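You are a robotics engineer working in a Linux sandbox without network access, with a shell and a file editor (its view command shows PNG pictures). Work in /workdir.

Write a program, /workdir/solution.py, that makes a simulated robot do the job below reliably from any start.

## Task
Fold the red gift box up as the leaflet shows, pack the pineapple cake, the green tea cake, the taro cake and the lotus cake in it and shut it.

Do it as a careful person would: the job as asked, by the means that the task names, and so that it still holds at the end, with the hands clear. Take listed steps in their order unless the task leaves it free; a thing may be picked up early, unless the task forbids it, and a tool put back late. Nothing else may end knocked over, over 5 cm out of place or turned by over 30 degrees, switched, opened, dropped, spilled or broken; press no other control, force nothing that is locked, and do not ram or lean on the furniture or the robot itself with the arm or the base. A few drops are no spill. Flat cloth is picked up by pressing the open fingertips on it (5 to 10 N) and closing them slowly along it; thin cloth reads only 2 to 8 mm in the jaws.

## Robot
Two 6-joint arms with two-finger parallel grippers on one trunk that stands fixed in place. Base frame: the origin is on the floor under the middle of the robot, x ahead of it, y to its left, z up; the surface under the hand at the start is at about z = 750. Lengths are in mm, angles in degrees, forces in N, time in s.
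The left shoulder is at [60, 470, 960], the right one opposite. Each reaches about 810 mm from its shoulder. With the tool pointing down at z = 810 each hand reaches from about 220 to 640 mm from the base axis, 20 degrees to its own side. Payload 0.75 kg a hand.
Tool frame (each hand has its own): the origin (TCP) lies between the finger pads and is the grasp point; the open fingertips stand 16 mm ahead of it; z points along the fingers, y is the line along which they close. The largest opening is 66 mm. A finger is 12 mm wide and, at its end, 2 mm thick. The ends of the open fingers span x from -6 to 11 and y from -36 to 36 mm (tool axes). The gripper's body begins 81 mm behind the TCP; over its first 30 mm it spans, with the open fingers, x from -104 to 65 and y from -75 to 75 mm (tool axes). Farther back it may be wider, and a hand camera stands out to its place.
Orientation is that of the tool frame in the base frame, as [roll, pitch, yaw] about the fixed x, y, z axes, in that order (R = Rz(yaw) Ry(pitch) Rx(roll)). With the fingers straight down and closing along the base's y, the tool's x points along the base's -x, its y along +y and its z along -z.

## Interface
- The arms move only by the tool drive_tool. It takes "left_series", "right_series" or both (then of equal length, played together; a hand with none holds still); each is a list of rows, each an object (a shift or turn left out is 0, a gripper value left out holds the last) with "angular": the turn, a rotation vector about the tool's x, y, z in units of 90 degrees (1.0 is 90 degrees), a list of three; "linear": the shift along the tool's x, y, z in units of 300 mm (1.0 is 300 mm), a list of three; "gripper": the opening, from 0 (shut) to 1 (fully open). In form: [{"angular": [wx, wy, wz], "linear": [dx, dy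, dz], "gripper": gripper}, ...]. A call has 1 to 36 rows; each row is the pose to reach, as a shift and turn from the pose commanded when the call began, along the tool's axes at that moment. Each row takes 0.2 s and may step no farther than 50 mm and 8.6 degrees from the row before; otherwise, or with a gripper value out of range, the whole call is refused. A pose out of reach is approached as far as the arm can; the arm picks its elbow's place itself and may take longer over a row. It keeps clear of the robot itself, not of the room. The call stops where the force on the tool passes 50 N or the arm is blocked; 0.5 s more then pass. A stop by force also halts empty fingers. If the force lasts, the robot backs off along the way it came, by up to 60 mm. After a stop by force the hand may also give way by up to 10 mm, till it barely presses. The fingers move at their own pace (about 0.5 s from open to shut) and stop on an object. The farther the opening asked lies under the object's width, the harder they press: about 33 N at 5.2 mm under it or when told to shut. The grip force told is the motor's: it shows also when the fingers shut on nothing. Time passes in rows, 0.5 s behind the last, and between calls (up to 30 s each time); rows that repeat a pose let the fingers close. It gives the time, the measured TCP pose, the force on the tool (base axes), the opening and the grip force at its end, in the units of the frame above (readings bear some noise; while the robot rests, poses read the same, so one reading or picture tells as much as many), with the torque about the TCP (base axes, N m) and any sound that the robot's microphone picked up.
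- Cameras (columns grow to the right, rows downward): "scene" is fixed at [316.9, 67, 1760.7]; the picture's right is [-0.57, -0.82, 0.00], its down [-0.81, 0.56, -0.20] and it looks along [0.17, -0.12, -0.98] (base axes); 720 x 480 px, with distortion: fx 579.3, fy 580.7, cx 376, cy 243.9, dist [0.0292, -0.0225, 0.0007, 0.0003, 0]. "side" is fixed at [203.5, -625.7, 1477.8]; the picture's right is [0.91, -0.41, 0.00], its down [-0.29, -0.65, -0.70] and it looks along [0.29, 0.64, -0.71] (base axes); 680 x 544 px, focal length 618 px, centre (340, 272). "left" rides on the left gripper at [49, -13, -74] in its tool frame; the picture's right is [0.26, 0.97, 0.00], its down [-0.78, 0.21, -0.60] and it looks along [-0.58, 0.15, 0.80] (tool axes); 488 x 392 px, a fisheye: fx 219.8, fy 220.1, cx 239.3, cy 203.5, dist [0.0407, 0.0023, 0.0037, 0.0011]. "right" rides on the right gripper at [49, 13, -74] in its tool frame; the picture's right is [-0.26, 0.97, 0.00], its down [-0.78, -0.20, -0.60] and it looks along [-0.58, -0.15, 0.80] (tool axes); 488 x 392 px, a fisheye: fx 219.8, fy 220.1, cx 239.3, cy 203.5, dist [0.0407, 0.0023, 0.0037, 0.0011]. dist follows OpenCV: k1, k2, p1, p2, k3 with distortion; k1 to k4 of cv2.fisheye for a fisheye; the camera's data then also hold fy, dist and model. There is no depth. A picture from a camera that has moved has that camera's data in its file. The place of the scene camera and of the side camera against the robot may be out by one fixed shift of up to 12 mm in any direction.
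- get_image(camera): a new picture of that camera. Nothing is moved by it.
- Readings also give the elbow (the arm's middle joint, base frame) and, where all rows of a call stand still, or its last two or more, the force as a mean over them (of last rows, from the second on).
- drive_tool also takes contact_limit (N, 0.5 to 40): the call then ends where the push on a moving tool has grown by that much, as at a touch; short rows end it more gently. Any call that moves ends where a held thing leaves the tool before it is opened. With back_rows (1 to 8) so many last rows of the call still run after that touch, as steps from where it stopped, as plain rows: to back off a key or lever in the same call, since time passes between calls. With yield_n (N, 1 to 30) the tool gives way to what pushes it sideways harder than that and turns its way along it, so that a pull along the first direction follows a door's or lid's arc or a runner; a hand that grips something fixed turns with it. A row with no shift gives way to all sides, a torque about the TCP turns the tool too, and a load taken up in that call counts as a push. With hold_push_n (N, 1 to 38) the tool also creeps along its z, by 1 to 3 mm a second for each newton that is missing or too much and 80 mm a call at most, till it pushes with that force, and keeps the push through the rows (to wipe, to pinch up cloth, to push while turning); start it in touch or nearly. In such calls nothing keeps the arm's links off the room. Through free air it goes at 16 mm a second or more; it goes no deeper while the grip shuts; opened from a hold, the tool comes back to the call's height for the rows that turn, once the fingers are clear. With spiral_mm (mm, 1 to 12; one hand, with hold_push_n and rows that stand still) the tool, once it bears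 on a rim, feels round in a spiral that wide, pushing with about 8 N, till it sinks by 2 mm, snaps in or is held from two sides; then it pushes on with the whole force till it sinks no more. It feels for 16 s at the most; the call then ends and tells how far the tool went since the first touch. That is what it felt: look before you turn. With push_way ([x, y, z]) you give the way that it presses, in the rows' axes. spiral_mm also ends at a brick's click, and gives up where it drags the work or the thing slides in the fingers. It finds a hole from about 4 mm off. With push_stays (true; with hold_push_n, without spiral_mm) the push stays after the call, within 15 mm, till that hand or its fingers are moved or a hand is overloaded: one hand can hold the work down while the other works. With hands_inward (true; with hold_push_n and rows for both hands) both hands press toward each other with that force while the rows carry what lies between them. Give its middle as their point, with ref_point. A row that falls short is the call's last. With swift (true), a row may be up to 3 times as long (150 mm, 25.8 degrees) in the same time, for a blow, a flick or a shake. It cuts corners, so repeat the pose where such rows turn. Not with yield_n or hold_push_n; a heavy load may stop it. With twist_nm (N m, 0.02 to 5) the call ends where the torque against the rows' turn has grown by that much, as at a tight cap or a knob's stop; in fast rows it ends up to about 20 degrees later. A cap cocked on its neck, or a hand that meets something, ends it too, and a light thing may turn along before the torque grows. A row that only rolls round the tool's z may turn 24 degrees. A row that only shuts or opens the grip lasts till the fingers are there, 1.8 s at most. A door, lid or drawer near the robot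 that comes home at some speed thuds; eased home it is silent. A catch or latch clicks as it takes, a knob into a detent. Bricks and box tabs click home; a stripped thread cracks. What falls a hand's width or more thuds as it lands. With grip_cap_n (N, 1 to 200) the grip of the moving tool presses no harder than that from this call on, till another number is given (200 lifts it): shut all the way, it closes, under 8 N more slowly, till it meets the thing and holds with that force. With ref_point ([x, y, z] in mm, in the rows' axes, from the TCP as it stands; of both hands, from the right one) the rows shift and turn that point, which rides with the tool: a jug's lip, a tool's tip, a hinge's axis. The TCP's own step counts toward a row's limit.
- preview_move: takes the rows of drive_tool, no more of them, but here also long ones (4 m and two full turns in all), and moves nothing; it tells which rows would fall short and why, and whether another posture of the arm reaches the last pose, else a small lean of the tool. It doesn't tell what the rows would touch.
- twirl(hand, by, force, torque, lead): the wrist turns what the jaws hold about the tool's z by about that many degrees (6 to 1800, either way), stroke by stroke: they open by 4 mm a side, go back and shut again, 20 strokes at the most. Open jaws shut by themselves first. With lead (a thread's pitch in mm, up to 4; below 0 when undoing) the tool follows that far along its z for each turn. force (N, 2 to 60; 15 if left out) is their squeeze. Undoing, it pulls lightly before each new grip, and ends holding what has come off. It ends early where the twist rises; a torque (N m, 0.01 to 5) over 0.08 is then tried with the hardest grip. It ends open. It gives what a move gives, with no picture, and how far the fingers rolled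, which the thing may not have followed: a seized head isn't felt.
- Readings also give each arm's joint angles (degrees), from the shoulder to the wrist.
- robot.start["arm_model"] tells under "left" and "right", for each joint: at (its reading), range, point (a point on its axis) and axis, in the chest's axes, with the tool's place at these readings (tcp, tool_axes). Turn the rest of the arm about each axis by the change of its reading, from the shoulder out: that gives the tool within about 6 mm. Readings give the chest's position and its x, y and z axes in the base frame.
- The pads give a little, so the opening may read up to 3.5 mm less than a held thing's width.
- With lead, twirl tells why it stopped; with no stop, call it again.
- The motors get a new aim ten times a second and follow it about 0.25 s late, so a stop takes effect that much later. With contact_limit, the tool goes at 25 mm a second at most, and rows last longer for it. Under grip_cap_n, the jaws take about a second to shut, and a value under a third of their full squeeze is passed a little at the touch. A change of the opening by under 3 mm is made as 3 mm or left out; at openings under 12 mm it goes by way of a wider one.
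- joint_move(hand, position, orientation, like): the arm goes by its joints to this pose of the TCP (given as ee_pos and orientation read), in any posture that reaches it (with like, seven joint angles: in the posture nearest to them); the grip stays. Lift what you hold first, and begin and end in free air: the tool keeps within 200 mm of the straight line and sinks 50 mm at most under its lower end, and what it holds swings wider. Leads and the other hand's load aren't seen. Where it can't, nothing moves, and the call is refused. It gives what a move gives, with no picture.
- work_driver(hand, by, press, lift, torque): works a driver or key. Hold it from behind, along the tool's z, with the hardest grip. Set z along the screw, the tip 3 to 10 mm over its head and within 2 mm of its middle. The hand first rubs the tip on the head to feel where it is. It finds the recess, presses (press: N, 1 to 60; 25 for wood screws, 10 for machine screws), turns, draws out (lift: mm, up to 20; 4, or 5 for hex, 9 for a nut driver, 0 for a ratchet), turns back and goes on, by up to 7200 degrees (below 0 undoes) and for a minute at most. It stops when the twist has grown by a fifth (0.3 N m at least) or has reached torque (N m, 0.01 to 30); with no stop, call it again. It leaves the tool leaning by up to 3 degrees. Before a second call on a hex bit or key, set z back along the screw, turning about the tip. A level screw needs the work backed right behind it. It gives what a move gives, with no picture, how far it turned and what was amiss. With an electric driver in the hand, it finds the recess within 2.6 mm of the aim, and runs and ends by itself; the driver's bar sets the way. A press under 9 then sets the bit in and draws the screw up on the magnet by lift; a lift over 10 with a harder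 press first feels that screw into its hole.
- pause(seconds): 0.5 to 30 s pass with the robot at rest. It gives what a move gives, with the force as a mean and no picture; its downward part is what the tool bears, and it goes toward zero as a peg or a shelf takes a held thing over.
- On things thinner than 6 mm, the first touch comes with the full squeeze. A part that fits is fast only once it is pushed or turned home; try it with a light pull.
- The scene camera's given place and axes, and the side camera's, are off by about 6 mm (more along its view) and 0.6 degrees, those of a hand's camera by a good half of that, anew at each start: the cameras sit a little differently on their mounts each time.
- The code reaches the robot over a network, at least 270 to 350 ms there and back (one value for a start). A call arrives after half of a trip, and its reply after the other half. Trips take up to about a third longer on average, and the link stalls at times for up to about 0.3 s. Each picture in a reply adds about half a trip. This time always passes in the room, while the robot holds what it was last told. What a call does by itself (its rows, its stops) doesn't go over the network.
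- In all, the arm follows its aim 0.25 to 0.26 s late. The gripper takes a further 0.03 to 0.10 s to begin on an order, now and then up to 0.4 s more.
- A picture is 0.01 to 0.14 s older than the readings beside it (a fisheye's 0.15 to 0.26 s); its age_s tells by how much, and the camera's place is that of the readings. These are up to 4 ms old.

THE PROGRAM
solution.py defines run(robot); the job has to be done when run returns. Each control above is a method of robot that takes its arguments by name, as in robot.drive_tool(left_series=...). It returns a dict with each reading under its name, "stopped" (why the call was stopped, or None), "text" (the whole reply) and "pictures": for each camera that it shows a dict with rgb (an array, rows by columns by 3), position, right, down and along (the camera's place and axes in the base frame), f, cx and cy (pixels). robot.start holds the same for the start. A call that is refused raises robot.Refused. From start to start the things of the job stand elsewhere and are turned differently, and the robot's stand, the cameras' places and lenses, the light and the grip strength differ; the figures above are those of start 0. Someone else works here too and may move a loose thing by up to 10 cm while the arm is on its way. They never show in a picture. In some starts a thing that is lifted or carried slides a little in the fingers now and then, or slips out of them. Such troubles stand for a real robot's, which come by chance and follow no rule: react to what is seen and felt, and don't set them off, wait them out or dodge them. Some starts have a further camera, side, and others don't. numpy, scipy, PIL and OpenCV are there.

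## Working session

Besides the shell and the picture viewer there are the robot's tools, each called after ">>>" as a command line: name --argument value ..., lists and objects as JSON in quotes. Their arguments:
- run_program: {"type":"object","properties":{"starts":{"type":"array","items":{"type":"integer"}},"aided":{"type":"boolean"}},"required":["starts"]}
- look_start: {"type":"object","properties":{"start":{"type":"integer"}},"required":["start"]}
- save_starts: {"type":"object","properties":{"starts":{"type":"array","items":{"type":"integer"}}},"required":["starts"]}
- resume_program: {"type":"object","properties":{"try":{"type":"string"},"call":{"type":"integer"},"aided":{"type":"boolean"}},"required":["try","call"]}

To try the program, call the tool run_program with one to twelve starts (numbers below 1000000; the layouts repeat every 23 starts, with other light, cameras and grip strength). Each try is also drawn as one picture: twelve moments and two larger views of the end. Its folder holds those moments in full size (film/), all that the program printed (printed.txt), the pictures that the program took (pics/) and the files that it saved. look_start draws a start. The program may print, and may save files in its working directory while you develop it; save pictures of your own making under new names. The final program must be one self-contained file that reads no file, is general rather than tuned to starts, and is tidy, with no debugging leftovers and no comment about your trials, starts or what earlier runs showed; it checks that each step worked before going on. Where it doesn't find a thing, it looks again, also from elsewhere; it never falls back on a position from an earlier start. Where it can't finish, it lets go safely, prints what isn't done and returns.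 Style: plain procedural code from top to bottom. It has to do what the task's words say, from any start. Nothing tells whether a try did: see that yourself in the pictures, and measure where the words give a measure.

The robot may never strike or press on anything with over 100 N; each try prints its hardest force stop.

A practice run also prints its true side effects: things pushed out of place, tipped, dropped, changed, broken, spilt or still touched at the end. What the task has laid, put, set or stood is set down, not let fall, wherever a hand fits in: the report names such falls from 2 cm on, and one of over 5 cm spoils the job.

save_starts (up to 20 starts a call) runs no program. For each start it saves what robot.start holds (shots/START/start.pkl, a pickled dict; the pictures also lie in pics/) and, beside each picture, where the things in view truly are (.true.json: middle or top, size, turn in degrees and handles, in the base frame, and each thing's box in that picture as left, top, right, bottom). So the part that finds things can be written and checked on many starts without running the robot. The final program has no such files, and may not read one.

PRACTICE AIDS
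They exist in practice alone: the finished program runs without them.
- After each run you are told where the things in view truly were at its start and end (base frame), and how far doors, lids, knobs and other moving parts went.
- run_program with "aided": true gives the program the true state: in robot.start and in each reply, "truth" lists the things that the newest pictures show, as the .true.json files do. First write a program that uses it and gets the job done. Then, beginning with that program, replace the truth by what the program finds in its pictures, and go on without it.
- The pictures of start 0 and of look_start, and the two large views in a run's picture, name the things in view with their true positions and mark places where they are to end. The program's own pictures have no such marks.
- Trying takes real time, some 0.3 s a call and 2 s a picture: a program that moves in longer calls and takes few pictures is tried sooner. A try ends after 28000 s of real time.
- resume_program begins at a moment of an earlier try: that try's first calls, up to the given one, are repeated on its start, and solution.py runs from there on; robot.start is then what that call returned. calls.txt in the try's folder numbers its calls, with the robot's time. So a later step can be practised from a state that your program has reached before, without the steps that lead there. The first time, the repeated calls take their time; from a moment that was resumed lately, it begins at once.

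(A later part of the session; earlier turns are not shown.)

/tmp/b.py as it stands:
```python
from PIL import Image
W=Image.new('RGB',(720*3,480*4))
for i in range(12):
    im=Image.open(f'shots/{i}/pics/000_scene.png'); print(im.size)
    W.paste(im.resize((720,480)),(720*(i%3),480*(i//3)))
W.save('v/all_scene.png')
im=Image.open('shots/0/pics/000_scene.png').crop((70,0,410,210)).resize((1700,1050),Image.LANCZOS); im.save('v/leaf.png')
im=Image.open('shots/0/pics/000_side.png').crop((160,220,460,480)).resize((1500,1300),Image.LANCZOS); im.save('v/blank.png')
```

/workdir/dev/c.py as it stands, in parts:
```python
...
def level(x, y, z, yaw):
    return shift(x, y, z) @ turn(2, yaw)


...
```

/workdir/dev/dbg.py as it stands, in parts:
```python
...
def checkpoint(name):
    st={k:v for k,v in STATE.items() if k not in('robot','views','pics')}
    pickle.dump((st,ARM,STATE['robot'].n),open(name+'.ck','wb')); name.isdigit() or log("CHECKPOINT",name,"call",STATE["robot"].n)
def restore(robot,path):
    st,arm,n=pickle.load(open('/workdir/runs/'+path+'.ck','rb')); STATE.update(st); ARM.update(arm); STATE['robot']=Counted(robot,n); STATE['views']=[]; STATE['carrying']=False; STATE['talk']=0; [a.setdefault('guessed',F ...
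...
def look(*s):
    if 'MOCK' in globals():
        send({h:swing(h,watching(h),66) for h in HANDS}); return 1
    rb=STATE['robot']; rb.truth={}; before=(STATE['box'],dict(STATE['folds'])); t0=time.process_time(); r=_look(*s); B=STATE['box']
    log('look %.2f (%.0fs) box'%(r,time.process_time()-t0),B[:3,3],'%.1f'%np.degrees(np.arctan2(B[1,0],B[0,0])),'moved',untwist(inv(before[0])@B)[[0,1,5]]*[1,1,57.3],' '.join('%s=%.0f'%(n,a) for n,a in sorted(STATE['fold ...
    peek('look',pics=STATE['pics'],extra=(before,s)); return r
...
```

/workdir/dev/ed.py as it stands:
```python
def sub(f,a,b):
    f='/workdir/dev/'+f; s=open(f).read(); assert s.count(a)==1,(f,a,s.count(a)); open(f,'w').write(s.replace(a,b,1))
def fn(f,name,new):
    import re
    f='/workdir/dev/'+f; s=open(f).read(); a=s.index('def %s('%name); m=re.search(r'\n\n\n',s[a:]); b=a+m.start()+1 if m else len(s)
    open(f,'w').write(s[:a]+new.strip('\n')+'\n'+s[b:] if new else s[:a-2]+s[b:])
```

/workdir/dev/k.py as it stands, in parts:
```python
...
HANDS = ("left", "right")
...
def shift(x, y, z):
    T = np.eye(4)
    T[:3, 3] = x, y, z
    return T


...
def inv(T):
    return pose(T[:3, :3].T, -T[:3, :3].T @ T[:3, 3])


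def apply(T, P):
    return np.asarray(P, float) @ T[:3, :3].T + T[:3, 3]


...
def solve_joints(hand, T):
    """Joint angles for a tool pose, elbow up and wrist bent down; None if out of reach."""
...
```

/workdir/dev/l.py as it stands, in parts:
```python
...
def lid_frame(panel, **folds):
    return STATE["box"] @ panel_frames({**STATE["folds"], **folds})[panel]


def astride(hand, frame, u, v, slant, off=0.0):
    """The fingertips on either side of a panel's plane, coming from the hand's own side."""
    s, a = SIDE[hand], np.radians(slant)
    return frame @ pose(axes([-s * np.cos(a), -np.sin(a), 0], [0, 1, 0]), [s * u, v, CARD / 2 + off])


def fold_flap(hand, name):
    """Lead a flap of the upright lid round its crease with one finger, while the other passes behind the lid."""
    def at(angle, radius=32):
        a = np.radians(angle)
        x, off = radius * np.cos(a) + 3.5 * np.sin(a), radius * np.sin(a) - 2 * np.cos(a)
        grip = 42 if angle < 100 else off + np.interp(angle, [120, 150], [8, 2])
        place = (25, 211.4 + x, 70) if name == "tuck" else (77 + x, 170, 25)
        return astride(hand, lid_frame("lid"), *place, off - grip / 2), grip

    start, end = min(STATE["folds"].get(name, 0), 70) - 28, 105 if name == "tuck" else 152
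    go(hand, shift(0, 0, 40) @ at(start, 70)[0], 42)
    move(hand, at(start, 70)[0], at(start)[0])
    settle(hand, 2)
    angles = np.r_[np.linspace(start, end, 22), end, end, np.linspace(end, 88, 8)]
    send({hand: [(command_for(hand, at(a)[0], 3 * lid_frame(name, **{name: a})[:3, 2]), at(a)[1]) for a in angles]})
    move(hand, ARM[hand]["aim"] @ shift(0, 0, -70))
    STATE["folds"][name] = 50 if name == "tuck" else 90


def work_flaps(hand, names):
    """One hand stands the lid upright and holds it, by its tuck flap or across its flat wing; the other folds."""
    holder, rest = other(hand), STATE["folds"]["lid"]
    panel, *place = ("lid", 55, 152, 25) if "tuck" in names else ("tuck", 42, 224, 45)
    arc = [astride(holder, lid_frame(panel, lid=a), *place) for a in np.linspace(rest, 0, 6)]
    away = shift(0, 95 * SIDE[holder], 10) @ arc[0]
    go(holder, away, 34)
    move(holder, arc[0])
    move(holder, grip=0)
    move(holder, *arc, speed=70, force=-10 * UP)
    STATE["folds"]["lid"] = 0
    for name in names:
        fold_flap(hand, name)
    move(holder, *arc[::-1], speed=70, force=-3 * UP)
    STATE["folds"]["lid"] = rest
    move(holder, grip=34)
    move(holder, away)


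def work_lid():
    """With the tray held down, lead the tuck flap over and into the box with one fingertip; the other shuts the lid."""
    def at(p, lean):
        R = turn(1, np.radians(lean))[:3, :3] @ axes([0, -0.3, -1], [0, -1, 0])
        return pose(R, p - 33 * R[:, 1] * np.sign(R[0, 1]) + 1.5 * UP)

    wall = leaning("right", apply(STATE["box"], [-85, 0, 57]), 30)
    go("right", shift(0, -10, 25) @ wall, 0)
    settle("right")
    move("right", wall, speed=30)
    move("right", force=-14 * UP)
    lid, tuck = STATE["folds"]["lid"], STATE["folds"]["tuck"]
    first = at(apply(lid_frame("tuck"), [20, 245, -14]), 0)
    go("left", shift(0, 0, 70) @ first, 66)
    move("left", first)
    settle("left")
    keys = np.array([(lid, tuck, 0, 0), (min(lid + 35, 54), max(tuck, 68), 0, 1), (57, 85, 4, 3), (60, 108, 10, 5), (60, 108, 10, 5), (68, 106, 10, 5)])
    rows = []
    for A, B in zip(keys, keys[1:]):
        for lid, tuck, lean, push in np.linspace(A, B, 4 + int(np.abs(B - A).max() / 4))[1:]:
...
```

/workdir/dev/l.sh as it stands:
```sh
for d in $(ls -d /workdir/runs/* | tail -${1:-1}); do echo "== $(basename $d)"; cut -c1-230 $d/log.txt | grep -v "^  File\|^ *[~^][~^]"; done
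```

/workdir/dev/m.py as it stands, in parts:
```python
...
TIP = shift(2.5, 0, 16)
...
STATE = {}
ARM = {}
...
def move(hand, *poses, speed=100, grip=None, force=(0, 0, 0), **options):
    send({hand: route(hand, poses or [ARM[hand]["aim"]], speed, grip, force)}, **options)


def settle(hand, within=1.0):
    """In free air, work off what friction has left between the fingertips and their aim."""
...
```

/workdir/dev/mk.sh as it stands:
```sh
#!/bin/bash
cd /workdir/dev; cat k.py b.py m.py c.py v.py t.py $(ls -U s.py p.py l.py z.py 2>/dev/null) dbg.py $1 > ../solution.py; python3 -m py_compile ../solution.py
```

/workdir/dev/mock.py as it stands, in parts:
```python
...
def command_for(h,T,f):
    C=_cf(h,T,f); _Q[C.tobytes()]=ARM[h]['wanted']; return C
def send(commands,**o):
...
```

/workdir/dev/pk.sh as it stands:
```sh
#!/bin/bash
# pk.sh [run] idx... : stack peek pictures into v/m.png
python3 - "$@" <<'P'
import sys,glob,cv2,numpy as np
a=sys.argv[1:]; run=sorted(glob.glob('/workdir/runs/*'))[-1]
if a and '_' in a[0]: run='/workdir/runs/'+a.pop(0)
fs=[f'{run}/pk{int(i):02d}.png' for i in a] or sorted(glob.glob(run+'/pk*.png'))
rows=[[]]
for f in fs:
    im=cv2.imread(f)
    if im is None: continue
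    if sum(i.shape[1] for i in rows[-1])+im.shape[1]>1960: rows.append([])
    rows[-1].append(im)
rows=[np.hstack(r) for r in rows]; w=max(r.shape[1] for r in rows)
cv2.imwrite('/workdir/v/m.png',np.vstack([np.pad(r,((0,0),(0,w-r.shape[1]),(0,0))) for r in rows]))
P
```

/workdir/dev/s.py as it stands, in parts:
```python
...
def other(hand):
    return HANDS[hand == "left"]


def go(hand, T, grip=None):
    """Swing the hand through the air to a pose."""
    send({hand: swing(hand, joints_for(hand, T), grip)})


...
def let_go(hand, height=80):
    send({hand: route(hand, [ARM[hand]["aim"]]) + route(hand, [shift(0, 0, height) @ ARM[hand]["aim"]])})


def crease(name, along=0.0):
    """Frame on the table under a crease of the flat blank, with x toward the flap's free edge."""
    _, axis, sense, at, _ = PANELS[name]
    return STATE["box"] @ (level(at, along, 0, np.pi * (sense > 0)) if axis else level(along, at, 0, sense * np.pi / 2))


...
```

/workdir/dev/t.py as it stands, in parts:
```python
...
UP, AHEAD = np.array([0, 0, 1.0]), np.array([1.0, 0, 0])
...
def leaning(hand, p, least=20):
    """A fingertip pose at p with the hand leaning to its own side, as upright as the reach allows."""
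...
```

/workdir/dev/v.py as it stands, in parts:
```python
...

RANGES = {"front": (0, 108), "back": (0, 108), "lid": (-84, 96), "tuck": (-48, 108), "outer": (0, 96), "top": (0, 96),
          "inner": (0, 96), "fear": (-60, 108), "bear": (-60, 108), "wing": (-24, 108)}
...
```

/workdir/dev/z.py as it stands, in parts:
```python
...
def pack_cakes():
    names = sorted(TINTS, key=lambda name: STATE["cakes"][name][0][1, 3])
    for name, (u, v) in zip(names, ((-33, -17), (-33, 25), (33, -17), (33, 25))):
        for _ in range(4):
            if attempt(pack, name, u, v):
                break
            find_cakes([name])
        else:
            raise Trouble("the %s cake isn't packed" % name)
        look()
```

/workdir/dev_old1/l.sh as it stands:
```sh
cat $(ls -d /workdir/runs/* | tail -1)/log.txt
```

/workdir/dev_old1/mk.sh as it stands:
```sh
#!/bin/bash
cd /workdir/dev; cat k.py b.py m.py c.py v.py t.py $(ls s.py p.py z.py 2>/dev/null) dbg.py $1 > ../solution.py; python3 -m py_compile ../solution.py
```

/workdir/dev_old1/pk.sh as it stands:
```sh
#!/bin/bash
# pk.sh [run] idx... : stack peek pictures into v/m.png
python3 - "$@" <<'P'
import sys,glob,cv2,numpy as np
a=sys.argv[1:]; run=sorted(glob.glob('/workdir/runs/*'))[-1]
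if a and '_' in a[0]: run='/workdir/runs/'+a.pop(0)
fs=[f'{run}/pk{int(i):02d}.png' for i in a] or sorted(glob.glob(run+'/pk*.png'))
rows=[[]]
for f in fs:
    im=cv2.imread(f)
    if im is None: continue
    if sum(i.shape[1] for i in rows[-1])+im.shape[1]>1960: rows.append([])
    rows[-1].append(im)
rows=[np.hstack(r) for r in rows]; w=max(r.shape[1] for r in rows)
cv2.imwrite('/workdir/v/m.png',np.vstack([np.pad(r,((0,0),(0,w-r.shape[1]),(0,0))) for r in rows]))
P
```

View /workdir/v/m.png

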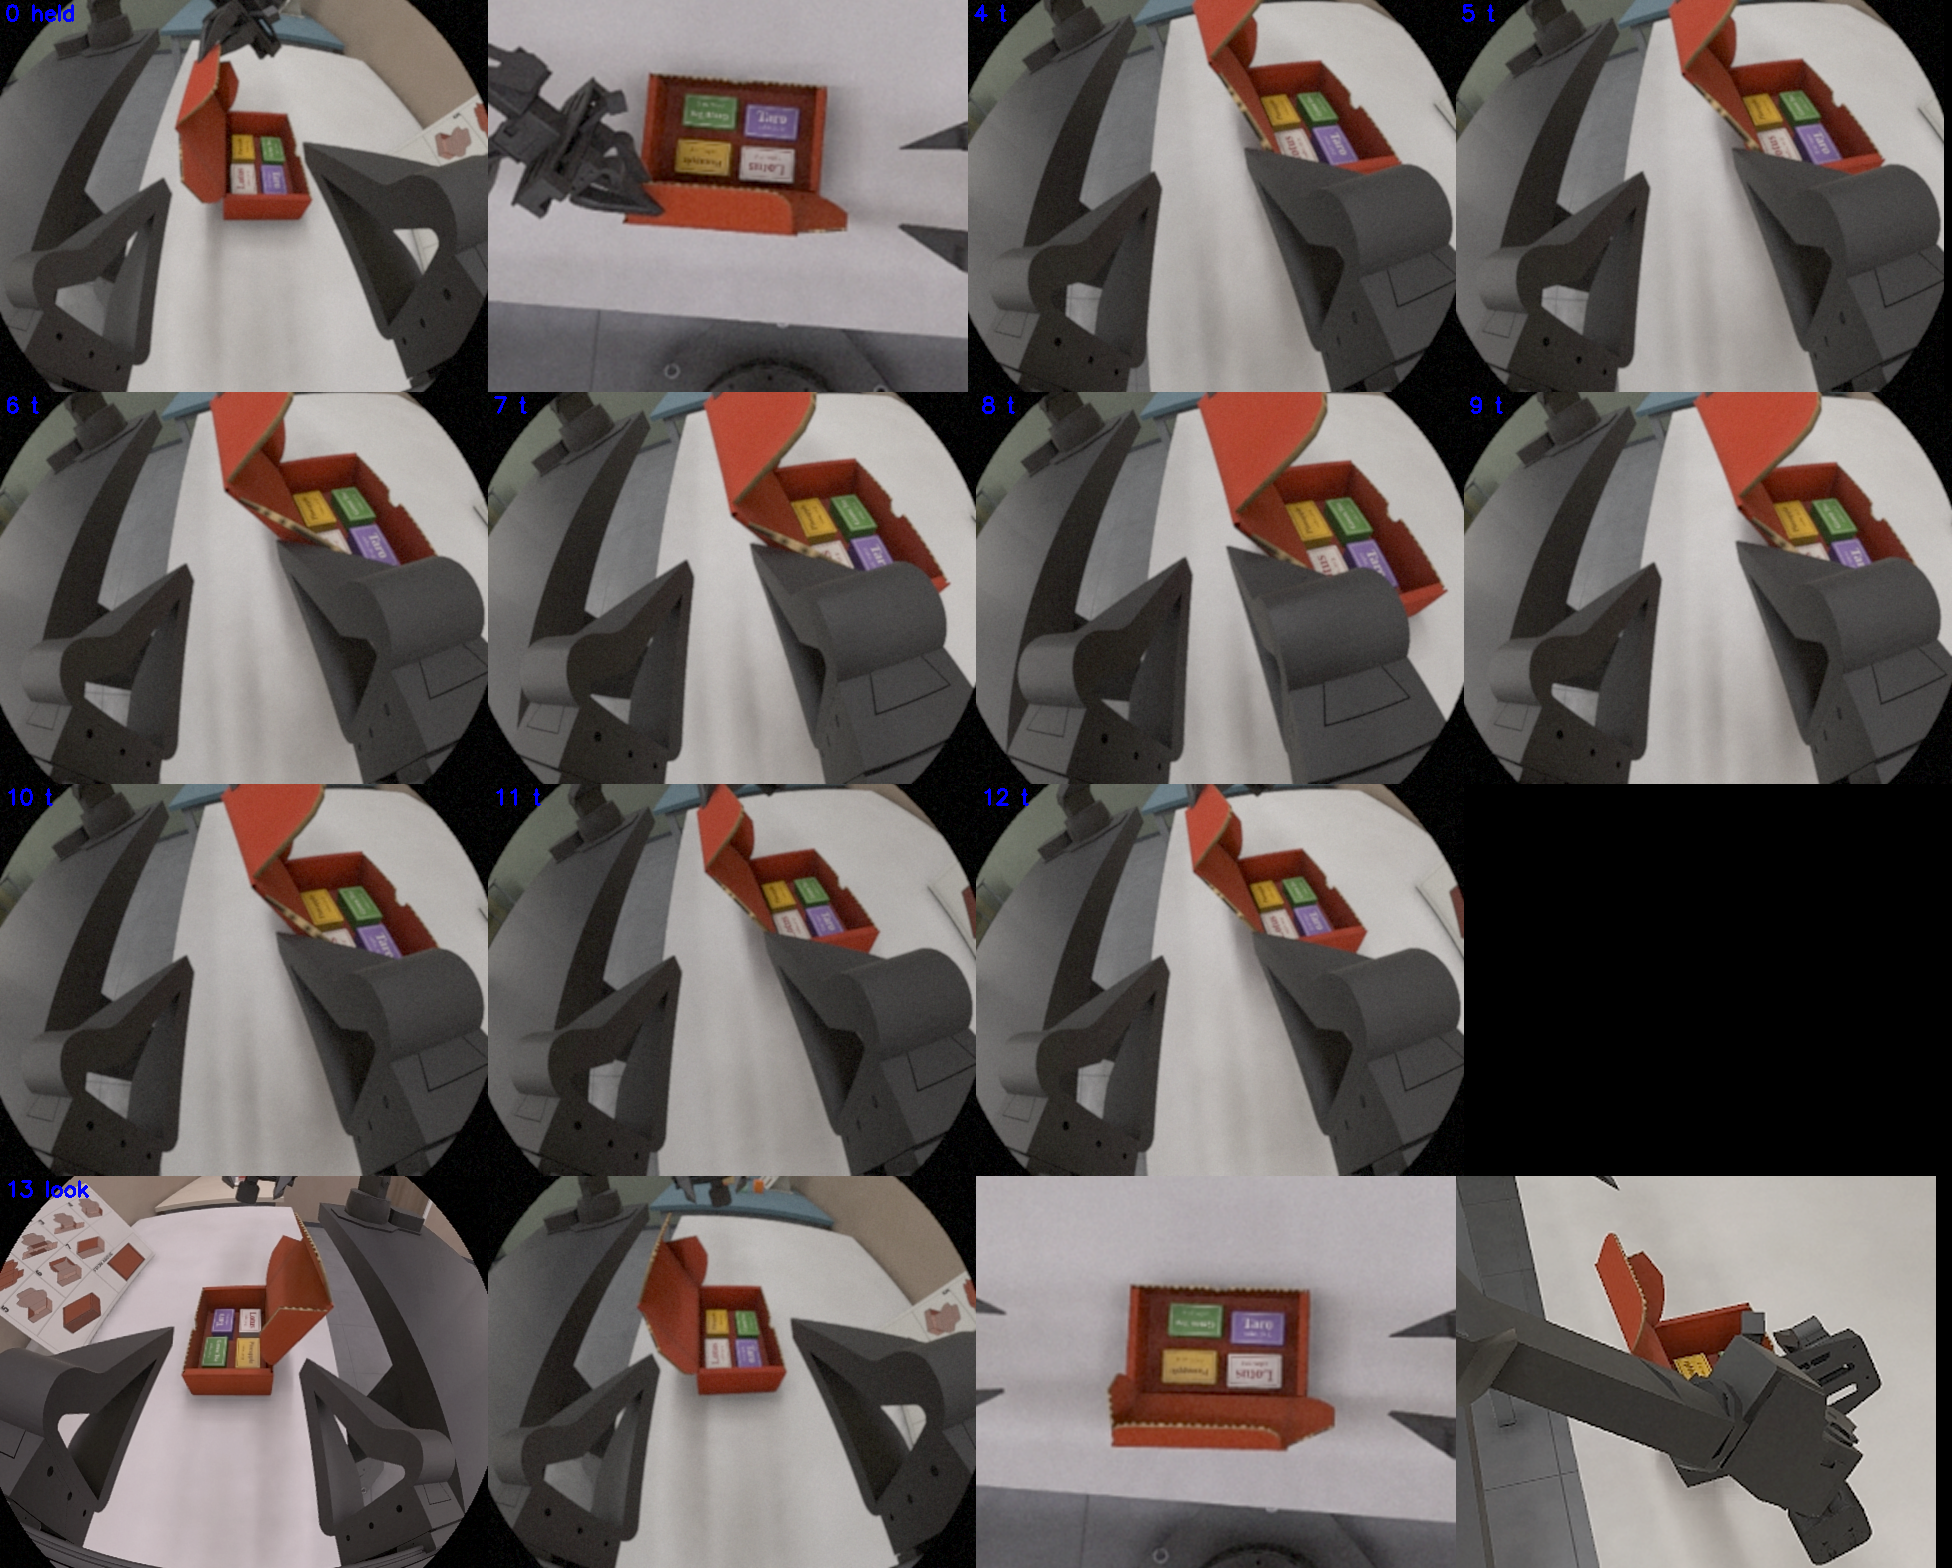

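```bash
cd /workdir/dev
cp l.py l_v2.py
python3 - <<'E'
from ed import *
fn('l.py','fold_flap','''def fold_wing(hand, name):
    """Lead a wing of the upright lid round its crease with one finger, while the other passes behind the lid."""
    def at(angle, radius=32):
        a = np.radians(angle)
        x, off = radius * np.cos(a) + 3.5 * np.sin(a), radius * np.sin(a) - 2 * np.cos(a)
        grip = 42 if angle < 100 else off + np.interp(angle, [120, 150], [8, 2])
        return astride(hand, lid_frame("lid"), 77 + x, 170, 25, off - grip / 2), grip

    start, end = min(STATE["folds"].get(name, 0), 70) - 28, 157
    go(hand, shift(0, 0, 40) @ at(start, 70)[0], 42)
    move(hand, at(start, 70)[0], at(start)[0])
    settle(hand, 2)
    angles = np.r_[np.linspace(start, end, 22), end, end, np.linspace(end, 88, 8)]
    send({hand: [(command_for(hand, at(a)[0], 3 * lid_frame(name, **{name: a})[:3, 2]), at(a)[1]) for a in angles]})
    move(hand, ARM[hand]["aim"] @ shift(0, 0, -70))
    STATE["folds"][name] = 90
''')
fn('l.py','work_flaps','''def work_wing(hand, name):
    """One hand stands the lid upright and holds it across its flat tuck flap; the other folds its wing."""
    holder, rest = other(hand), STATE["folds"]["lid"]
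    arc = [astride(holder, lid_frame("lid", lid=a), 15, 188, 55) for a in np.linspace(rest, 0, 6)]
    go(holder, arc[0] @ shift(0, 0, -110), 50)
    move(holder, arc[0])
    move(holder, grip=0)
    move(holder, *arc, speed=70, force=-10 * UP)
    STATE["folds"]["lid"] = 0
    fold_wing(hand, name)
    STATE["folds"]["lid"] = max(rest, -28)
    move(holder, astride(holder, lid_frame("lid"), 15, 188, 55), speed=70, force=-3 * UP)
    move(holder, grip=50)
    move(holder, ARM[holder]["aim"] @ shift(0, 0, -110))


def hold_tray():
    wall = leaning("right", apply(STATE["box"], [-85, 0, 57]), 30)
    go("right", shift(0, -10, 25) @ wall, 0)
    settle("right")
    move("right", wall, speed=30)
    move("right", force=-14 * UP)


def work_tuck():
    """Take the tuck flap by its faces and turn it round its crease."""
    lid, tuck = STATE["folds"]["lid"], STATE["folds"]["tuck"]
    arc = [astride("left", lid_frame("tuck", lid=a, tuck=b), 0, 221, 55) for a, b in
           np.vstack([np.linspace((lid, tuck), (-40, 108), 10), np.linspace((-40, 108), (-30, 55), 5)])]
    hold_tray()
    go("left", arc[0] @ shift(0, 0, -75), 50)
    move("left", arc[0])
    settle("left", 2)
    move("left", grip=0)
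    move("left", *arc, speed=70)
    move("left", grip=40)
    move("left", arc[-1] @ shift(0, 0, -70))
    let_go("right")
    STATE["folds"].update(lid=-30, tuck=55)
''')
sub('l.py','''    wall = leaning("right", apply(STATE["box"], [-85, 0, 57]), 30)
    go("right", shift(0, -10, 25) @ wall, 0)
    settle("right")
    move("right", wall, speed=30)
    move("right", force=-14 * UP)
    lid, tuck''','''    hold_tray()
    lid, tuck''')
sub('z.py','((-33, -17), (-33, 25), (33, -17), (33, 25))','((-30, -17), (-30, 25), (30, -17), (30, 25))')
E
cat > e14.py <<'E'
def main(robot):
    restore(robot,'057_start6/mid')
    for h,n in zip(HANDS,('wing+','wing-')):
        work_wing(h,n); look('lid',n)
    checkpoint('wings')
    work_tuck(); look('lid tuck')
    checkpoint('tuck')
E
./mk.sh e14.py; cat mock.py | head -50; python3 mock.py
```

```text
import os,sys
os.makedirs('/tmp/mock',exist_ok=True); os.chdir('/tmp/mock')
exec(open('/workdir/solution.py').read()); exec(open('/workdir/dev/geo.py').read())
MOCK=True
class Mock:
    start={}
    def drive_tool(s,**k): return {'stopped':None,'text':''}
    pause=drive_tool
def note(r):
    for h in HANDS: ARM[h]['q']=ARM[h]['wanted']; r[h+'_contact_force']=[0,0,0]; r[h+'_grip_width']=max(2,ARM[h]['grip'])
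    STATE['reply']=r
    return r
_send=send; _cf=command_for; _Q={}; _ims=[]
def command_for(h,T,f):
    C=_cf(h,T,f); _Q[C.tobytes()]=ARM[h]['wanted']; return C
def send(commands,**o):
    n=max(map(len,commands.values())); worst={}
    for i in sorted(set(range(0,n,2))|{n-1}):
        S={}
        for h in HANDS:
            if h in commands: C,g=commands[h][min(i,len(commands[h])-1)]; S[h]=arm_solids(h,_Q[C.tobytes()],g)
            else: S[h]=arm_solids(h,ARM[h]['wanted'],ARM[h]['grip'])
        res={'hands':(gap(S['left'],S['right']),10)}
        for h in commands:
            res['plat '+h]=(gap(S[h],PLAT),25)
            body=[s for s in S[h] if not s[0].startswith('fing')]
            res['table '+h]=(min((round(apply(T,s[0])[:,2].min()-STATE['box'][2,3]),k) for k,T,s in body),26)
            res['box '+h]=(gap(body,box_solids(STATE['folds'])),5)
            if any(f.name in('look','go') for f in traceback.extract_stack()): res['fing '+h]=(gap(S[h],box_solids(STATE['folds'])),10)
        for k,(g,lim) in res.items():
            if g[0]<lim and g<worst.get(k,(1e9,)): worst[k]=g+(f'{i+1}/{n}',)
    if worst: print('  WARN',[f'{f.name}:{f.lineno}' for f in traceback.extract_stack()[1:-1] if f.name not in('move',)],worst)
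    _send(commands,**o)
log=print; checkpoint=lambda n:0; where=lambda *a:0
def peek(l,*a):
    if 'v' in sys.argv: print(l,*[np.degrees(ARM[h]['q']).round() for h in HANDS])
    if l in sys.argv:
        S=sum((arm_solids(h,ARM[h]['wanted'],ARM[h]['grip']) for h in HANDS),[])+box_solids(STATE['folds'])
        _ims.append(np.hstack([draw(S,e) for e in ([0,0,1],[0,-1,.25],[1,.1,.3])]))
try: main(Mock()); print('mock ok')
except Exception: print(traceback.format_exc()[-900:])
if _ims: cv2.imwrite('/workdir/v/mock.png',np.vstack(_ims))
  WARN ['main:1570', 'work_wing:1254'] {'plat right': (21, 'bar', 'plat', '8/8')}
  WARN ['main:1570', 'work_wing:1255'] {'plat right': (21, 'bar', 'plat', '2/2')}
Traceback (most recent call last):
  File "/workdir/dev/mock.py", line 40, in <module>
    try: main(Mock()); print('mock ok')
         ~~~~^^^^^^^^
  File "<string>", line 1570, in main
  File "<string>", line 1256, in work_wing
  File "<string>", line 377, in move
  File "<string>", line 372, in route
  File "/workdir/dev/mock.py", line 15, in command_for
    C=_cf(h,T,f); _Q[C.tobytes()]=ARM[h]['wanted']; return C
  File "<string>", line 312, in command_for
  File "<string>", line 286, in joints_for
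Trouble: a place is out of the right hand's reach [  62.    18.9  113.5  -73.7    7.3 -147.2]
```

```bash
cd /workdir/dev; cat > /tmp/e.py <<'E'
def main(robot):
    restore(robot,'057_start6/mid')
    for X in (430,470):
      STATE['box']=level(X,0,750,np.pi/2)
      for sl in (30,40,55,70,80,90):
        out=[]
        for a in (-48,-30,-15,0):
            q=solve_joints('left',astride('left',lid_frame('lid',lid=a),15,188,sl)@inv(TIP)); out.append(None if q is None else np.degrees(q[3:]).round())
        print(X,'hold',sl,*out)
      for sl in (45,55,70,90):
        out=[]
        for a,b in np.linspace((-28,0),(-40,108),6):
            q=solve_joints('left',astride('left',lid_frame('tuck',lid=a,tuck=b),0,221,sl)@inv(TIP)); out.append(None if q is None else np.degrees(q[3:]).round())
        print(X,'tuck',sl,*out)
E
./mk.sh /tmp/e.py; python3 mock.py
```

```text
430 hold 30 [166.  45. -46.] [140.  34. -10.] [112.  34.  27.] [92. 41. 57.]
430 hold 40 [-174.   35.  -59.] [144.  18. -10.] [90. 23. 51.] [70. 37. 79.]
430 hold 55 [-126.   27.  -99.] [ -48.    6. -173.] [ 28.  22. 115.] [ 37.  42. 113.]
430 hold 70 [ -83.   36. -137.] [-36.  29. 178.] [ -2.  39. 146.] [ 15.  56. 134.]
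430 hold 80 [ -67.   47. -150.] [-34.  44. 177.] [-10.  53. 153.] [  6.  69. 141.]
430 hold 90 [ -58.   59. -158.] [-33.  59. 176.] [-14.  68. 157.] [ -0.  84. 145.]
430 tuck 45 [109.   5.  30.] [59. 23. 90.] [ 58.  42. 102.] [ 62.  58. 111.] [ 68.  73. 120.] [ 75.  85. 129.]
430 tuck 55 [-21.  12. 163.] [ 26.  29. 123.] [ 40.  48. 120.] [ 49.  66. 123.] [ 58.  81. 129.] [ 68.  93. 137.]
430 tuck 70 [-28.  36. 171.] [  4.  47. 146.] [ 22.  64. 137.] [ 35.  82. 136.] [ 48.  98. 141.] [ 63. 110. 151.]
430 tuck 90 [-29.  66. 172.] [ -8.  76. 156.] [  9.  93. 147.] None None None
470 hold 30 [158.  43. -41.] [130.  34.  -2.] [103.  36.  35.] [85. 44. 63.]
470 hold 40 [177.  32. -54.] [128.  19.   3.] [81. 26. 58.] [65. 41. 83.]
470 hold 55 [-133.   23.  -97.] [ -8.   6. 143.] [ 30.  26. 111.] [ 35.  46. 112.]
470 hold 70 [ -84.   32. -140.] [-31.  29. 168.] [  1.  42. 140.] [ 15.  61. 131.]
470 hold 80 [ -68.   44. -154.] [-32.  44. 170.] [ -8.  56. 148.] [  7.  75. 138.]
470 hold 90 [ -59.   57. -162.] [-32.  59. 170.] [-14.  71. 152.] [ -0.  91. 142.]
470 tuck 45 [84.  9. 52.] [56. 28. 91.] [ 55.  46. 103.] [ 59.  63. 113.] [ 65.  77. 124.] [ 73.  88. 134.]
470 tuck 55 [ -5.  13. 143.] [ 28.  33. 119.] [ 39.  53. 119.] [ 47.  71. 124.] [ 56.  86. 133.] [ 67.  98. 143.]
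470 tuck 70 [-24.  35. 163.] [  5.  50. 141.] [ 22.  69. 135.] [ 35.  89. 137.] [ 49. 108. 148.] None
470 tuck 90 [-28.  66. 167.] [ -8.  79. 151.] [  8. 101. 145.] None None None
mock ok
```

```bash
cd /workdir/dev; python3 - <<'E'
from ed import *
sub('l.py','''[-s * np.cos(a), -np.sin(a), 0], [0, 1, 0])''','''[-s * np.cos(a), -np.sin(a), 0], [0, 45 - slant, 0])''')
s=open('l.py').read().replace('15, 188, 55','0, 186, 75').replace('0, 221, 55','0, 221, 68').replace('(-40, 108)','(-48, 108)'); open('l.py','w').write(s)
E
./mk.sh e14.py; python3 mock.py
```

```text
  WARN ['main:1570', 'work_wing:1254'] {'box right': (1, 'fish', 'tuck', '8/8')}
  WARN ['main:1570', 'work_wing:1255'] {'box right': (1, 'fish', 'tuck', '2/2')}
  WARN ['main:1570', 'work_wing:1256'] {'box right': (2, 'fish', 'tuck', '1/9')}
  WARN ['main:1570', 'work_wing:1260'] {'box right': (1, 'fish', 'tuck', '7/7')}
  WARN ['main:1570', 'work_wing:1261'] {'box right': (1, 'fish', 'tuck', '2/2')}
  WARN ['main:1570', 'work_wing:1254'] {'box left': (1, 'fish', 'tuck', '8/8')}
  WARN ['main:1570', 'work_wing:1255'] {'box left': (1, 'fish', 'tuck', '2/2')}
  WARN ['main:1570', 'work_wing:1256'] {'box left': (2, 'fish', 'tuck', '1/7')}
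  WARN ['main:1570', 'work_wing:1260'] {'box left': (1, 'fish', 'tuck', '7/7')}
  WARN ['main:1570', 'work_wing:1261'] {'box left': (1, 'fish', 'tuck', '2/2')}
  WARN ['main:1572', 'work_tuck:1279', 'go:773'] {'fing left': (8, 'fing+1', 'tuck', '11/15')}
mock ok
```

```bash
cd /workdir/dev; sed -i 's/0, 186, 75/5, 193, 78/g; s/arc\[0\] @ shift(0, 0, -75)/arc[0] @ shift(0, 0, -90)/' l.py; ./mk.sh e14.py; python3 mock.py
```

```text
  WARN ['main:1570', 'work_wing:1253', 'go:773'] {'plat right': (21, 'fing+1', 'plat', '9/17')}
mock ok
```

>>> resume_program --try "057_start6" --call 474 --aided true

```text
start 6: the program ran to its end; ended at 1044 s after 60 calls; force stops 0; side effects: none; picture: runs/059_start6/film.png
truly, at the start (base frame, mm): red gift box middle [400.0, -163.0, 755.0], turned -56.0 degrees; pineapple cake middle [513.0, 206.0, 764.0], turned 11.0 degrees; red gift box inside top [403.0, -161.0, 756.0], turned -56.0 degrees; green tea cake middle [588.0, 127.0, 764.0], turned -1.0 degrees; taro cake middle [369.0, -386.0, 764.0], turned -53.0 degrees; lotus cake middle [606.0, -351.0, 764.0], turned 29.0 degrees; red gift box left inner wall middle [302.0, -19.0, 755.0], turned to 0.0 degrees (shut 90.0, open 0.0); red gift box left wall top middle [318.0, -43.0, 755.0], turned to 0.0 degrees (shut 90.0, open 0.0); red gift box left back ear middle [404.0, -29.0, 755.0], turned to 0.0 degrees (shut 90.0, open 0.0); red gift box left outer wall middle [335.0, -68.0, 755.0], turned to -0.0 degrees (shut 90.0, open 0.0); red gift box left lid wing middle [479.0, 6.0, 755.0], turned to 0.0 degrees (shut 90.0, open 0.0); red gift box left front ear middle [273.0, -118.0, 755.0], turned to -0.0 degrees (shut 90.0, open 0.0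); red gift box back wall middle [466.0, -118.0, 755.0], turned to -0.0 degrees (shut 90.0, open 0.0); red gift box front wall middle [333.0, -208.0, 755.0], turned to 0.0 degrees (shut 90.0, open 0.0); red gift box lid middle [532.0, -74.0, 755.0], turned to -0.0 degrees (shut 90.0, open 0.0); red gift box right front ear middle [395.0, -297.0, 755.0], turned to -0.0 degrees (shut 90.0, open 0.0)
truly, at the end (base frame, mm): red gift box middle [422.0, 8.0, 755.0], turned 90.0 degrees; pineapple cake middle [399.0, 41.0, 767.0], turned 90.0 degrees; red gift box inside top [418.0, 8.0, 756.0], turned 90.0 degrees; green tea cake middle [447.0, 39.0, 767.0], turned 90.0 degrees; taro cake middle [441.0, -26.0, 767.0], turned -91.0 degrees; lotus cake middle [397.0, -25.0, 767.0], turned 90.0 degrees; red gift box right lid wing middle [357.0, 87.0, 864.0], turned to 84.7 degrees (shut 90.0, open 0.0); red gift box left lid wing middle [356.0, -70.0, 864.0], turned to 85.2 degrees (shut 90.0, open 0.0); red gift box right wall top middle [422.0, 93.0, 808.0], turned to 90.1 degrees (shut 90.0, open 0.0); red gift box left wall top middle [421.0, -77.0, 808.0], turned to 93.5 degrees (shut 90.0, open 0.0); red gift box right outer wall middle [422.0, 96.0, 782.0], turned to 89.5 degrees (shut 90.0, open 0.0); red gift box right inner wall middle [422.0, 89.0, 782.0], turned to 89.1 degrees (shut 90.0, open 0.0); red gift box left outer wall middle [421.0, -81.0, 782.0], turned to 89.5 degrees (shut 90.0, open 0.0); red gift box tuck flap middle [322.0, 8.0, 921.0], turned to 48.2 degrees (shut 90.0, open 0.0); red gift box left inner wall middle [421.0, -74.0, 782.0], turned to 85.7 degrees (shut 90.0, open 0.0); red gift box lid middle [341.0, 8.0, 854.0], turned to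 -29.2 degrees (shut 90.0, open 0.0)
truly, parts that move: red gift box left inner wall turns from 90 (shut) to 0 (open) degrees: 0 at the start, 0 to 85.7 on the way, 85.7 at the end; red gift box left wall top turns from 90 (shut) to 0 (open) degrees: 0 at the start, 0 to 93.5 on the way, 93.5 at the end; red gift box left back ear turns from 90 (shut) to 0 (open) degrees: 0 at the start, 0 to 0 on the way, 0 at the end; red gift box left outer wall turns from 90 (shut) to 0 (open) degrees: -0 at the start, -0 to 90.5 on the way, 89.5 at the end; red gift box left lid wing turns from 90 (shut) to 0 (open) degrees: 0 at the start, 0 to 91.4 on the way, 85.2 at the end; red gift box left front ear turns from 90 (shut) to 0 (open) degrees: -0 at the start, -0 to -0 on the way, -0 at the end; red gift box back wall turns from 90 (shut) to 0 (open) degrees: -0 at the start, -0 to 91.4 on the way, 89.3 at the end; red gift box front wall turns from 90 (shut) to 0 (open) degrees: 0 at the start, 0 to 89.5 on the way, 89.5 at the end
```

```bash
cd /workdir; dev/l.sh | cut -c1-250| tail -40
```

```text
== 059_start6
look 0.61 (0s) box [426.9  -0.2 753. ] 89.2 moved [-0.3  0.4 -0.3] back=90 bear+=81 bear-=84 fear+=82 fear-=82 front=91 inner+=85 inner-=90 lid=-28 outer+=90 outer-=91 top+=90 top-=90 wing+=86
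#0 look: inner+=89 inner-=86 lid=-29 outer+=90 outer-=90 top+=90 top-=94 wing+=85 | box 422 2 755 89 t0
look 0.61 (0s) box [425.5   4.1 753. ] 89.9 moved [4.2 1.5 0.7] back=90 bear+=81 bear-=84 fear+=81 fear-=84 front=91 inner+=85 inner-=90 lid=-28 outer+=90 outer-=90 top+=90 top-=90 wing+=87 wing-=86
#1 look: wing-=85 | box 421 7 755 90 t0
CHECKPOINT wings call 514
look 0.57 (1s) box [426.    5.2 753. ] 89.5 moved [ 1.2 -0.5 -0.3] back=89 bear+=82 bear-=85 fear+=81 fear-=82 front=91 inner+=85 inner-=90 lid=-28 outer+=90 outer-=90 top+=90 top-=90 tuck=49 wing+=87 wing-=90
#2 look: tuck=48 | box 422 8 755 90 t0
CHECKPOINT tuck call 534
CHECKPOINT end call 534
```

```bash
cd /workdir/dev
cat > e17.py <<'E'
def main(robot):
    restore(robot,'059_start6/tuck')
    global settle
    s0=settle
    def settle(h,*a):
        s0(h,*a)
        if h=='left': STATE.update(talk=4,cams=('left',))
    try: work_lid()
    finally: STATE['talk']=0
    STATE['folds'].update(lid=90,tuck=90)
    look('lid tuck')
E
./mk.sh e17.py; python3 mock.py | grep -v " at "
```

```text
  WARN ['main:1574', 'work_lid:1299', 'go:773'] {'fing left': (9, 'fing-1', 'tuck', '5/9')}
  WARN ['main:1574', 'work_lid:1312'] {'box left': (4, 'bar', 'wing+', '5/5')}
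  WARN ['main:1574', 'work_lid:1312'] {'box left': (0, 'bar', 'wing+', '3/3')}
  WARN ['main:1574', 'work_lid:1313', 'let_go:786'] {'box left': (0, 'bar', 'wing+', '1/6')}
mock ok
```

>>> resume_program --try "059_start6" --call 534 --aided true

```text
start 6: the program ran to its end; ended at 1101 s after 47 calls; force stops 1, the hardest at 50 N; side effects: gift box lid is still touched; gift box flap is still touched; gift box left roll is still touched; picture: runs/060_start6/film.png
truly, at the start (base frame, mm): red gift box middle [400.0, -163.0, 755.0], turned -56.0 degrees; pineapple cake middle [513.0, 206.0, 764.0], turned 11.0 degrees; red gift box inside top [403.0, -161.0, 756.0], turned -56.0 degrees; green tea cake middle [588.0, 127.0, 764.0], turned -1.0 degrees; taro cake middle [369.0, -386.0, 764.0], turned -53.0 degrees; lotus cake middle [606.0, -351.0, 764.0], turned 29.0 degrees; red gift box left inner wall middle [302.0, -19.0, 755.0], turned to 0.0 degrees (shut 90.0, open 0.0); red gift box left wall top middle [318.0, -43.0, 755.0], turned to 0.0 degrees (shut 90.0, open 0.0); red gift box left back ear middle [404.0, -29.0, 755.0], turned to 0.0 degrees (shut 90.0, open 0.0); red gift box left outer wall middle [335.0, -68.0, 755.0], turned to -0.0 degrees (shut 90.0, open 0.0); red gift box left lid wing middle [479.0, 6.0, 755.0], turned to 0.0 degrees (shut 90.0, open 0.0); red gift box left front ear middle [273.0, -118.0, 755.0], turned to -0.0 degrees (shut 90.0, open 0.0); red gift box back wall middle [466.0, -118.0, 755.0], turned to -0.0 degrees (shut 90.0, open 0.0); red gift box front wall middle [333.0, -208.0, 755.0], turned to 0.0 degrees (shut 90.0, open 0.0); red gift box lid middle [532.0, -74.0, 755.0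], turned to -0.0 degrees (shut 90.0, open 0.0); red gift box right front ear middle [395.0, -297.0, 755.0], turned to -0.0 degrees (shut 90.0, open 0.0)
truly, at the end (base frame, mm): red gift box middle [497.0, -58.0, 755.0], turned 18.0 degrees; pineapple cake middle [521.0, -24.0, 767.0], turned 19.0 degrees; red gift box inside top [496.0, -55.0, 756.0], turned 18.0 degrees; green tea cake middle [536.0, -72.0, 767.0], turned 18.0 degrees; taro cake middle [471.0, -87.0, 767.0], turned -162.0 degrees; lotus cake middle [457.0, -44.0, 767.0], turned 19.0 degrees; red gift box left wall top middle [417.0, -84.0, 808.0], turned to 93.8 degrees (shut 90.0, open 0.0); red gift box tuck flap middle [470.0, 25.0, 882.0], turned to 172.0 degrees (shut 90.0, open 0.0); red gift box left inner wall middle [420.0, -83.0, 781.0], turned to 86.3 degrees (shut 90.0, open 0.0); red gift box left outer wall middle [413.0, -85.0, 782.0], turned to 90.5 degrees (shut 90.0, open 0.0); red gift box lid middle [474.0, 15.0, 855.0], turned to -26.9 degrees (shut 90.0, open 0.0); red gift box right lid wing middle [554.0, 24.0, 864.0], turned to 84.8 degrees (shut 90.0, open 0.0); red gift box left lid wing middle [404.0, -25.0, 864.0], turned to 85.2 degrees (shut 90.0, open 0.0); red gift box front wall middle [514.0, -110.0, 781.0], turned to 89.5 degrees (shut 90.0, open 0.0); red gift box back wall middle [481.0, -7.0, 782.0], turned to 90.1 degrees (shut 90.0, open 0.0); red gift box right wall top middle [578.0, -32.0, 808.0], turned to 90.1 degrees (shut 90.0, open 0.0)
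truly, parts that move: red gift box left inner wall turns from 90 (shut) to 0 (open) degrees: 0 at the start, 0 to 86.3 on the way, 86.3 at the end; red gift box left wall top turns from 90 (shut) to 0 (open) degrees: 0 at the start, 0 to 94.1 on the way, 93.8 at the end; red gift box left back ear turns from 90 (shut) to 0 (open) degrees: 0 at the start, 0 to 0 on the way, 0 at the end; red gift box left outer wall turns from 90 (shut) to 0 (open) degrees: -0 at the start, -0 to 90.5 on the way, 90.5 at the end; red gift box left lid wing turns from 90 (shut) to 0 (open) degrees: 0 at the start, 0 to 91.4 on the way, 85.2 at the end; red gift box left front ear turns from 90 (shut) to 0 (open) degrees: -0 at the start, -0 to 89.5 on the way, 89.5 at the end; red gift box back wall turns from 90 (shut) to 0 (open) degrees: -0 at the start, -0 to 91.5 on the way, 90.1 at the end; red gift box front wall turns from 90 (shut) to 0 (open) degrees: 0 at the start, 0 to 89.5 on the way, 89.5 at the end
EXC
```

```bash
cd /workdir; dev/l.sh | cut -c1-200| sed 's/aim.*F/F/' | paste - - | head -40
```

```text
== 060_start6	    l at [ 19.6  96.1 184.4] F [3.4 4.3 0.7] w 65.9
#0 t: back=90 front=90 inner-=86 lid=-18 outer-=90 top+=90 top-=94 tuck=61 wing+=85 wing-=85 | box 422 8 755 90 t0	    l at [ 19.5  63.1 180.3] F [4.3 4.1 0.5] w 65.9
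#1 t: lid=-4 tuck=65 | box 422 8 755 90 t0	    l at [ 18.6  39.1 169.6] F [3.7 3.8 1.2] w 65.9
#2 t: lid=1 tuck=77 | box 429 6 755 87 t0	    l at [ 17.7  15.5 153.9] F [3.1 3.9 2.1] w 65.9
#3 t: lid=14 tuck=84 | box 429 6 755 87 t0	    l at [ 17.8  -4.4 131.9] F [2.8 3.6 2.8] w 65.9
#4 t: inner+=89 lid=29 tuck=90 | box 428 7 755 88 t0	    l at [ 17.8 -17.8 106.3] F [3.6 3.9 2. ] w 65.9
#5 t: lid=44 outer+=90 tuck=95 wing+=87 wing-=87 | box 427 7 755 88 t0	    l at [ 18.2 -19.8  91.6] F [2.5 0.8 2. ] w 65.9
#6 t: lid=52 tuck=101 | box 426 8 755 88 t0	    l at [ 18.4 -12.6  86.8] F [4.4 1.2 2.5] w 65.9
#7 t: fear-=90 lid=54 tuck=115 | box 426 8 755 89 t0	    l at [18.6 -8.7 85.3] F [5.9 3.3 1.5] w 65.9
#8 t: tuck=121 | box 426 8 755 89 t0	    l at [ 18.6 -11.2  77.2] F [4.3 1.2 2.8] w 65.9
#9 t: lid=61 | box 426 8 755 89 t0	    l at [ 18.5 -12.4  71.6] F [5.8 1.5 2.3] w 65.9
#10 t: lid=64 tuck=120 | box 426 8 755 89 t0	    l at [ 19.4 -13.3  69.3] F [-2.1 -3.2  7.7] w 65.9
#11 t: lid=62 tuck=116 | box 425 8 755 89 t0	    l at [ 19.3 -14.5  69.2] F [ 0.  -0.8  8.9] w 65.9
#12 t:  | box 425 8 755 89 t0	    l at [ 16.  -19.2  73.6] F [ 4.   2.6 17.8] w 66.2
#13 t: wing-=88 | box 430 4 755 88 t0	    l at [ 17.7 -24.   84.8] F [-2.  -2.4 -2.3] w 65.9
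#14 t: lid=57 tuck=94 | box 428 5 755 89 t0	    l at [ 18.  -24.   90.1] F [-3.  -2.4 -3.2] w 65.9
#15 t: lid=55 tuck=92 | box 428 5 755 89 t0	    l at [ 14.6 -46.1 127.2] F [ 2.7  2.6 21. ] w 22.6
#16 t: lid=19 tuck=153 wing+=85 wing-=85 | box 470 -12 755 53 t0	    l at [ 25.6 -62.5 131.2] F [ 7.8  2.6 20. ] w 9.2
#17 t: back=91 lid=-18 tuck=172 | box 492 -44 755 27 t0	    l at [ 27.5 -70.6 126.3] F [ 8.6 -0.2 45.8] w 8.9
#18 t: lid=-27 | box 495 -55 755 20 t0	   ! 581 stops so far: 1, the hardest at 50 N
   ! 581 stopped in row 4 (left hand): the force on the tool passed its limit at 50 N (the readings are from after the stop); the commanded pose is now the measured one	Traceback (most recent call last):
    try: main(robot)	    try: work_lid()
    move("left", edge, speed=30, force=-12 * UP)	    send({hand: route(hand, poses or [ARM[hand]["aim"]], speed, grip, force)}, **options)
    _send0({h:r[min(i,len(r)-1):i+k] for h,r in commands.items()},**o)	    raise Trouble(reply["stopped"])
<run_path>.Trouble: stopped in row 4 (left hand): the force on the tool passed its limit at 50 N (the readings are from after the stop); the commanded pose is now the measured one	
CHECKPOINT end call 581	
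```

```bash
cd /workdir; dev/pk.sh 6 8 9 10 11 12 13 14
```

```text
(no output)
```

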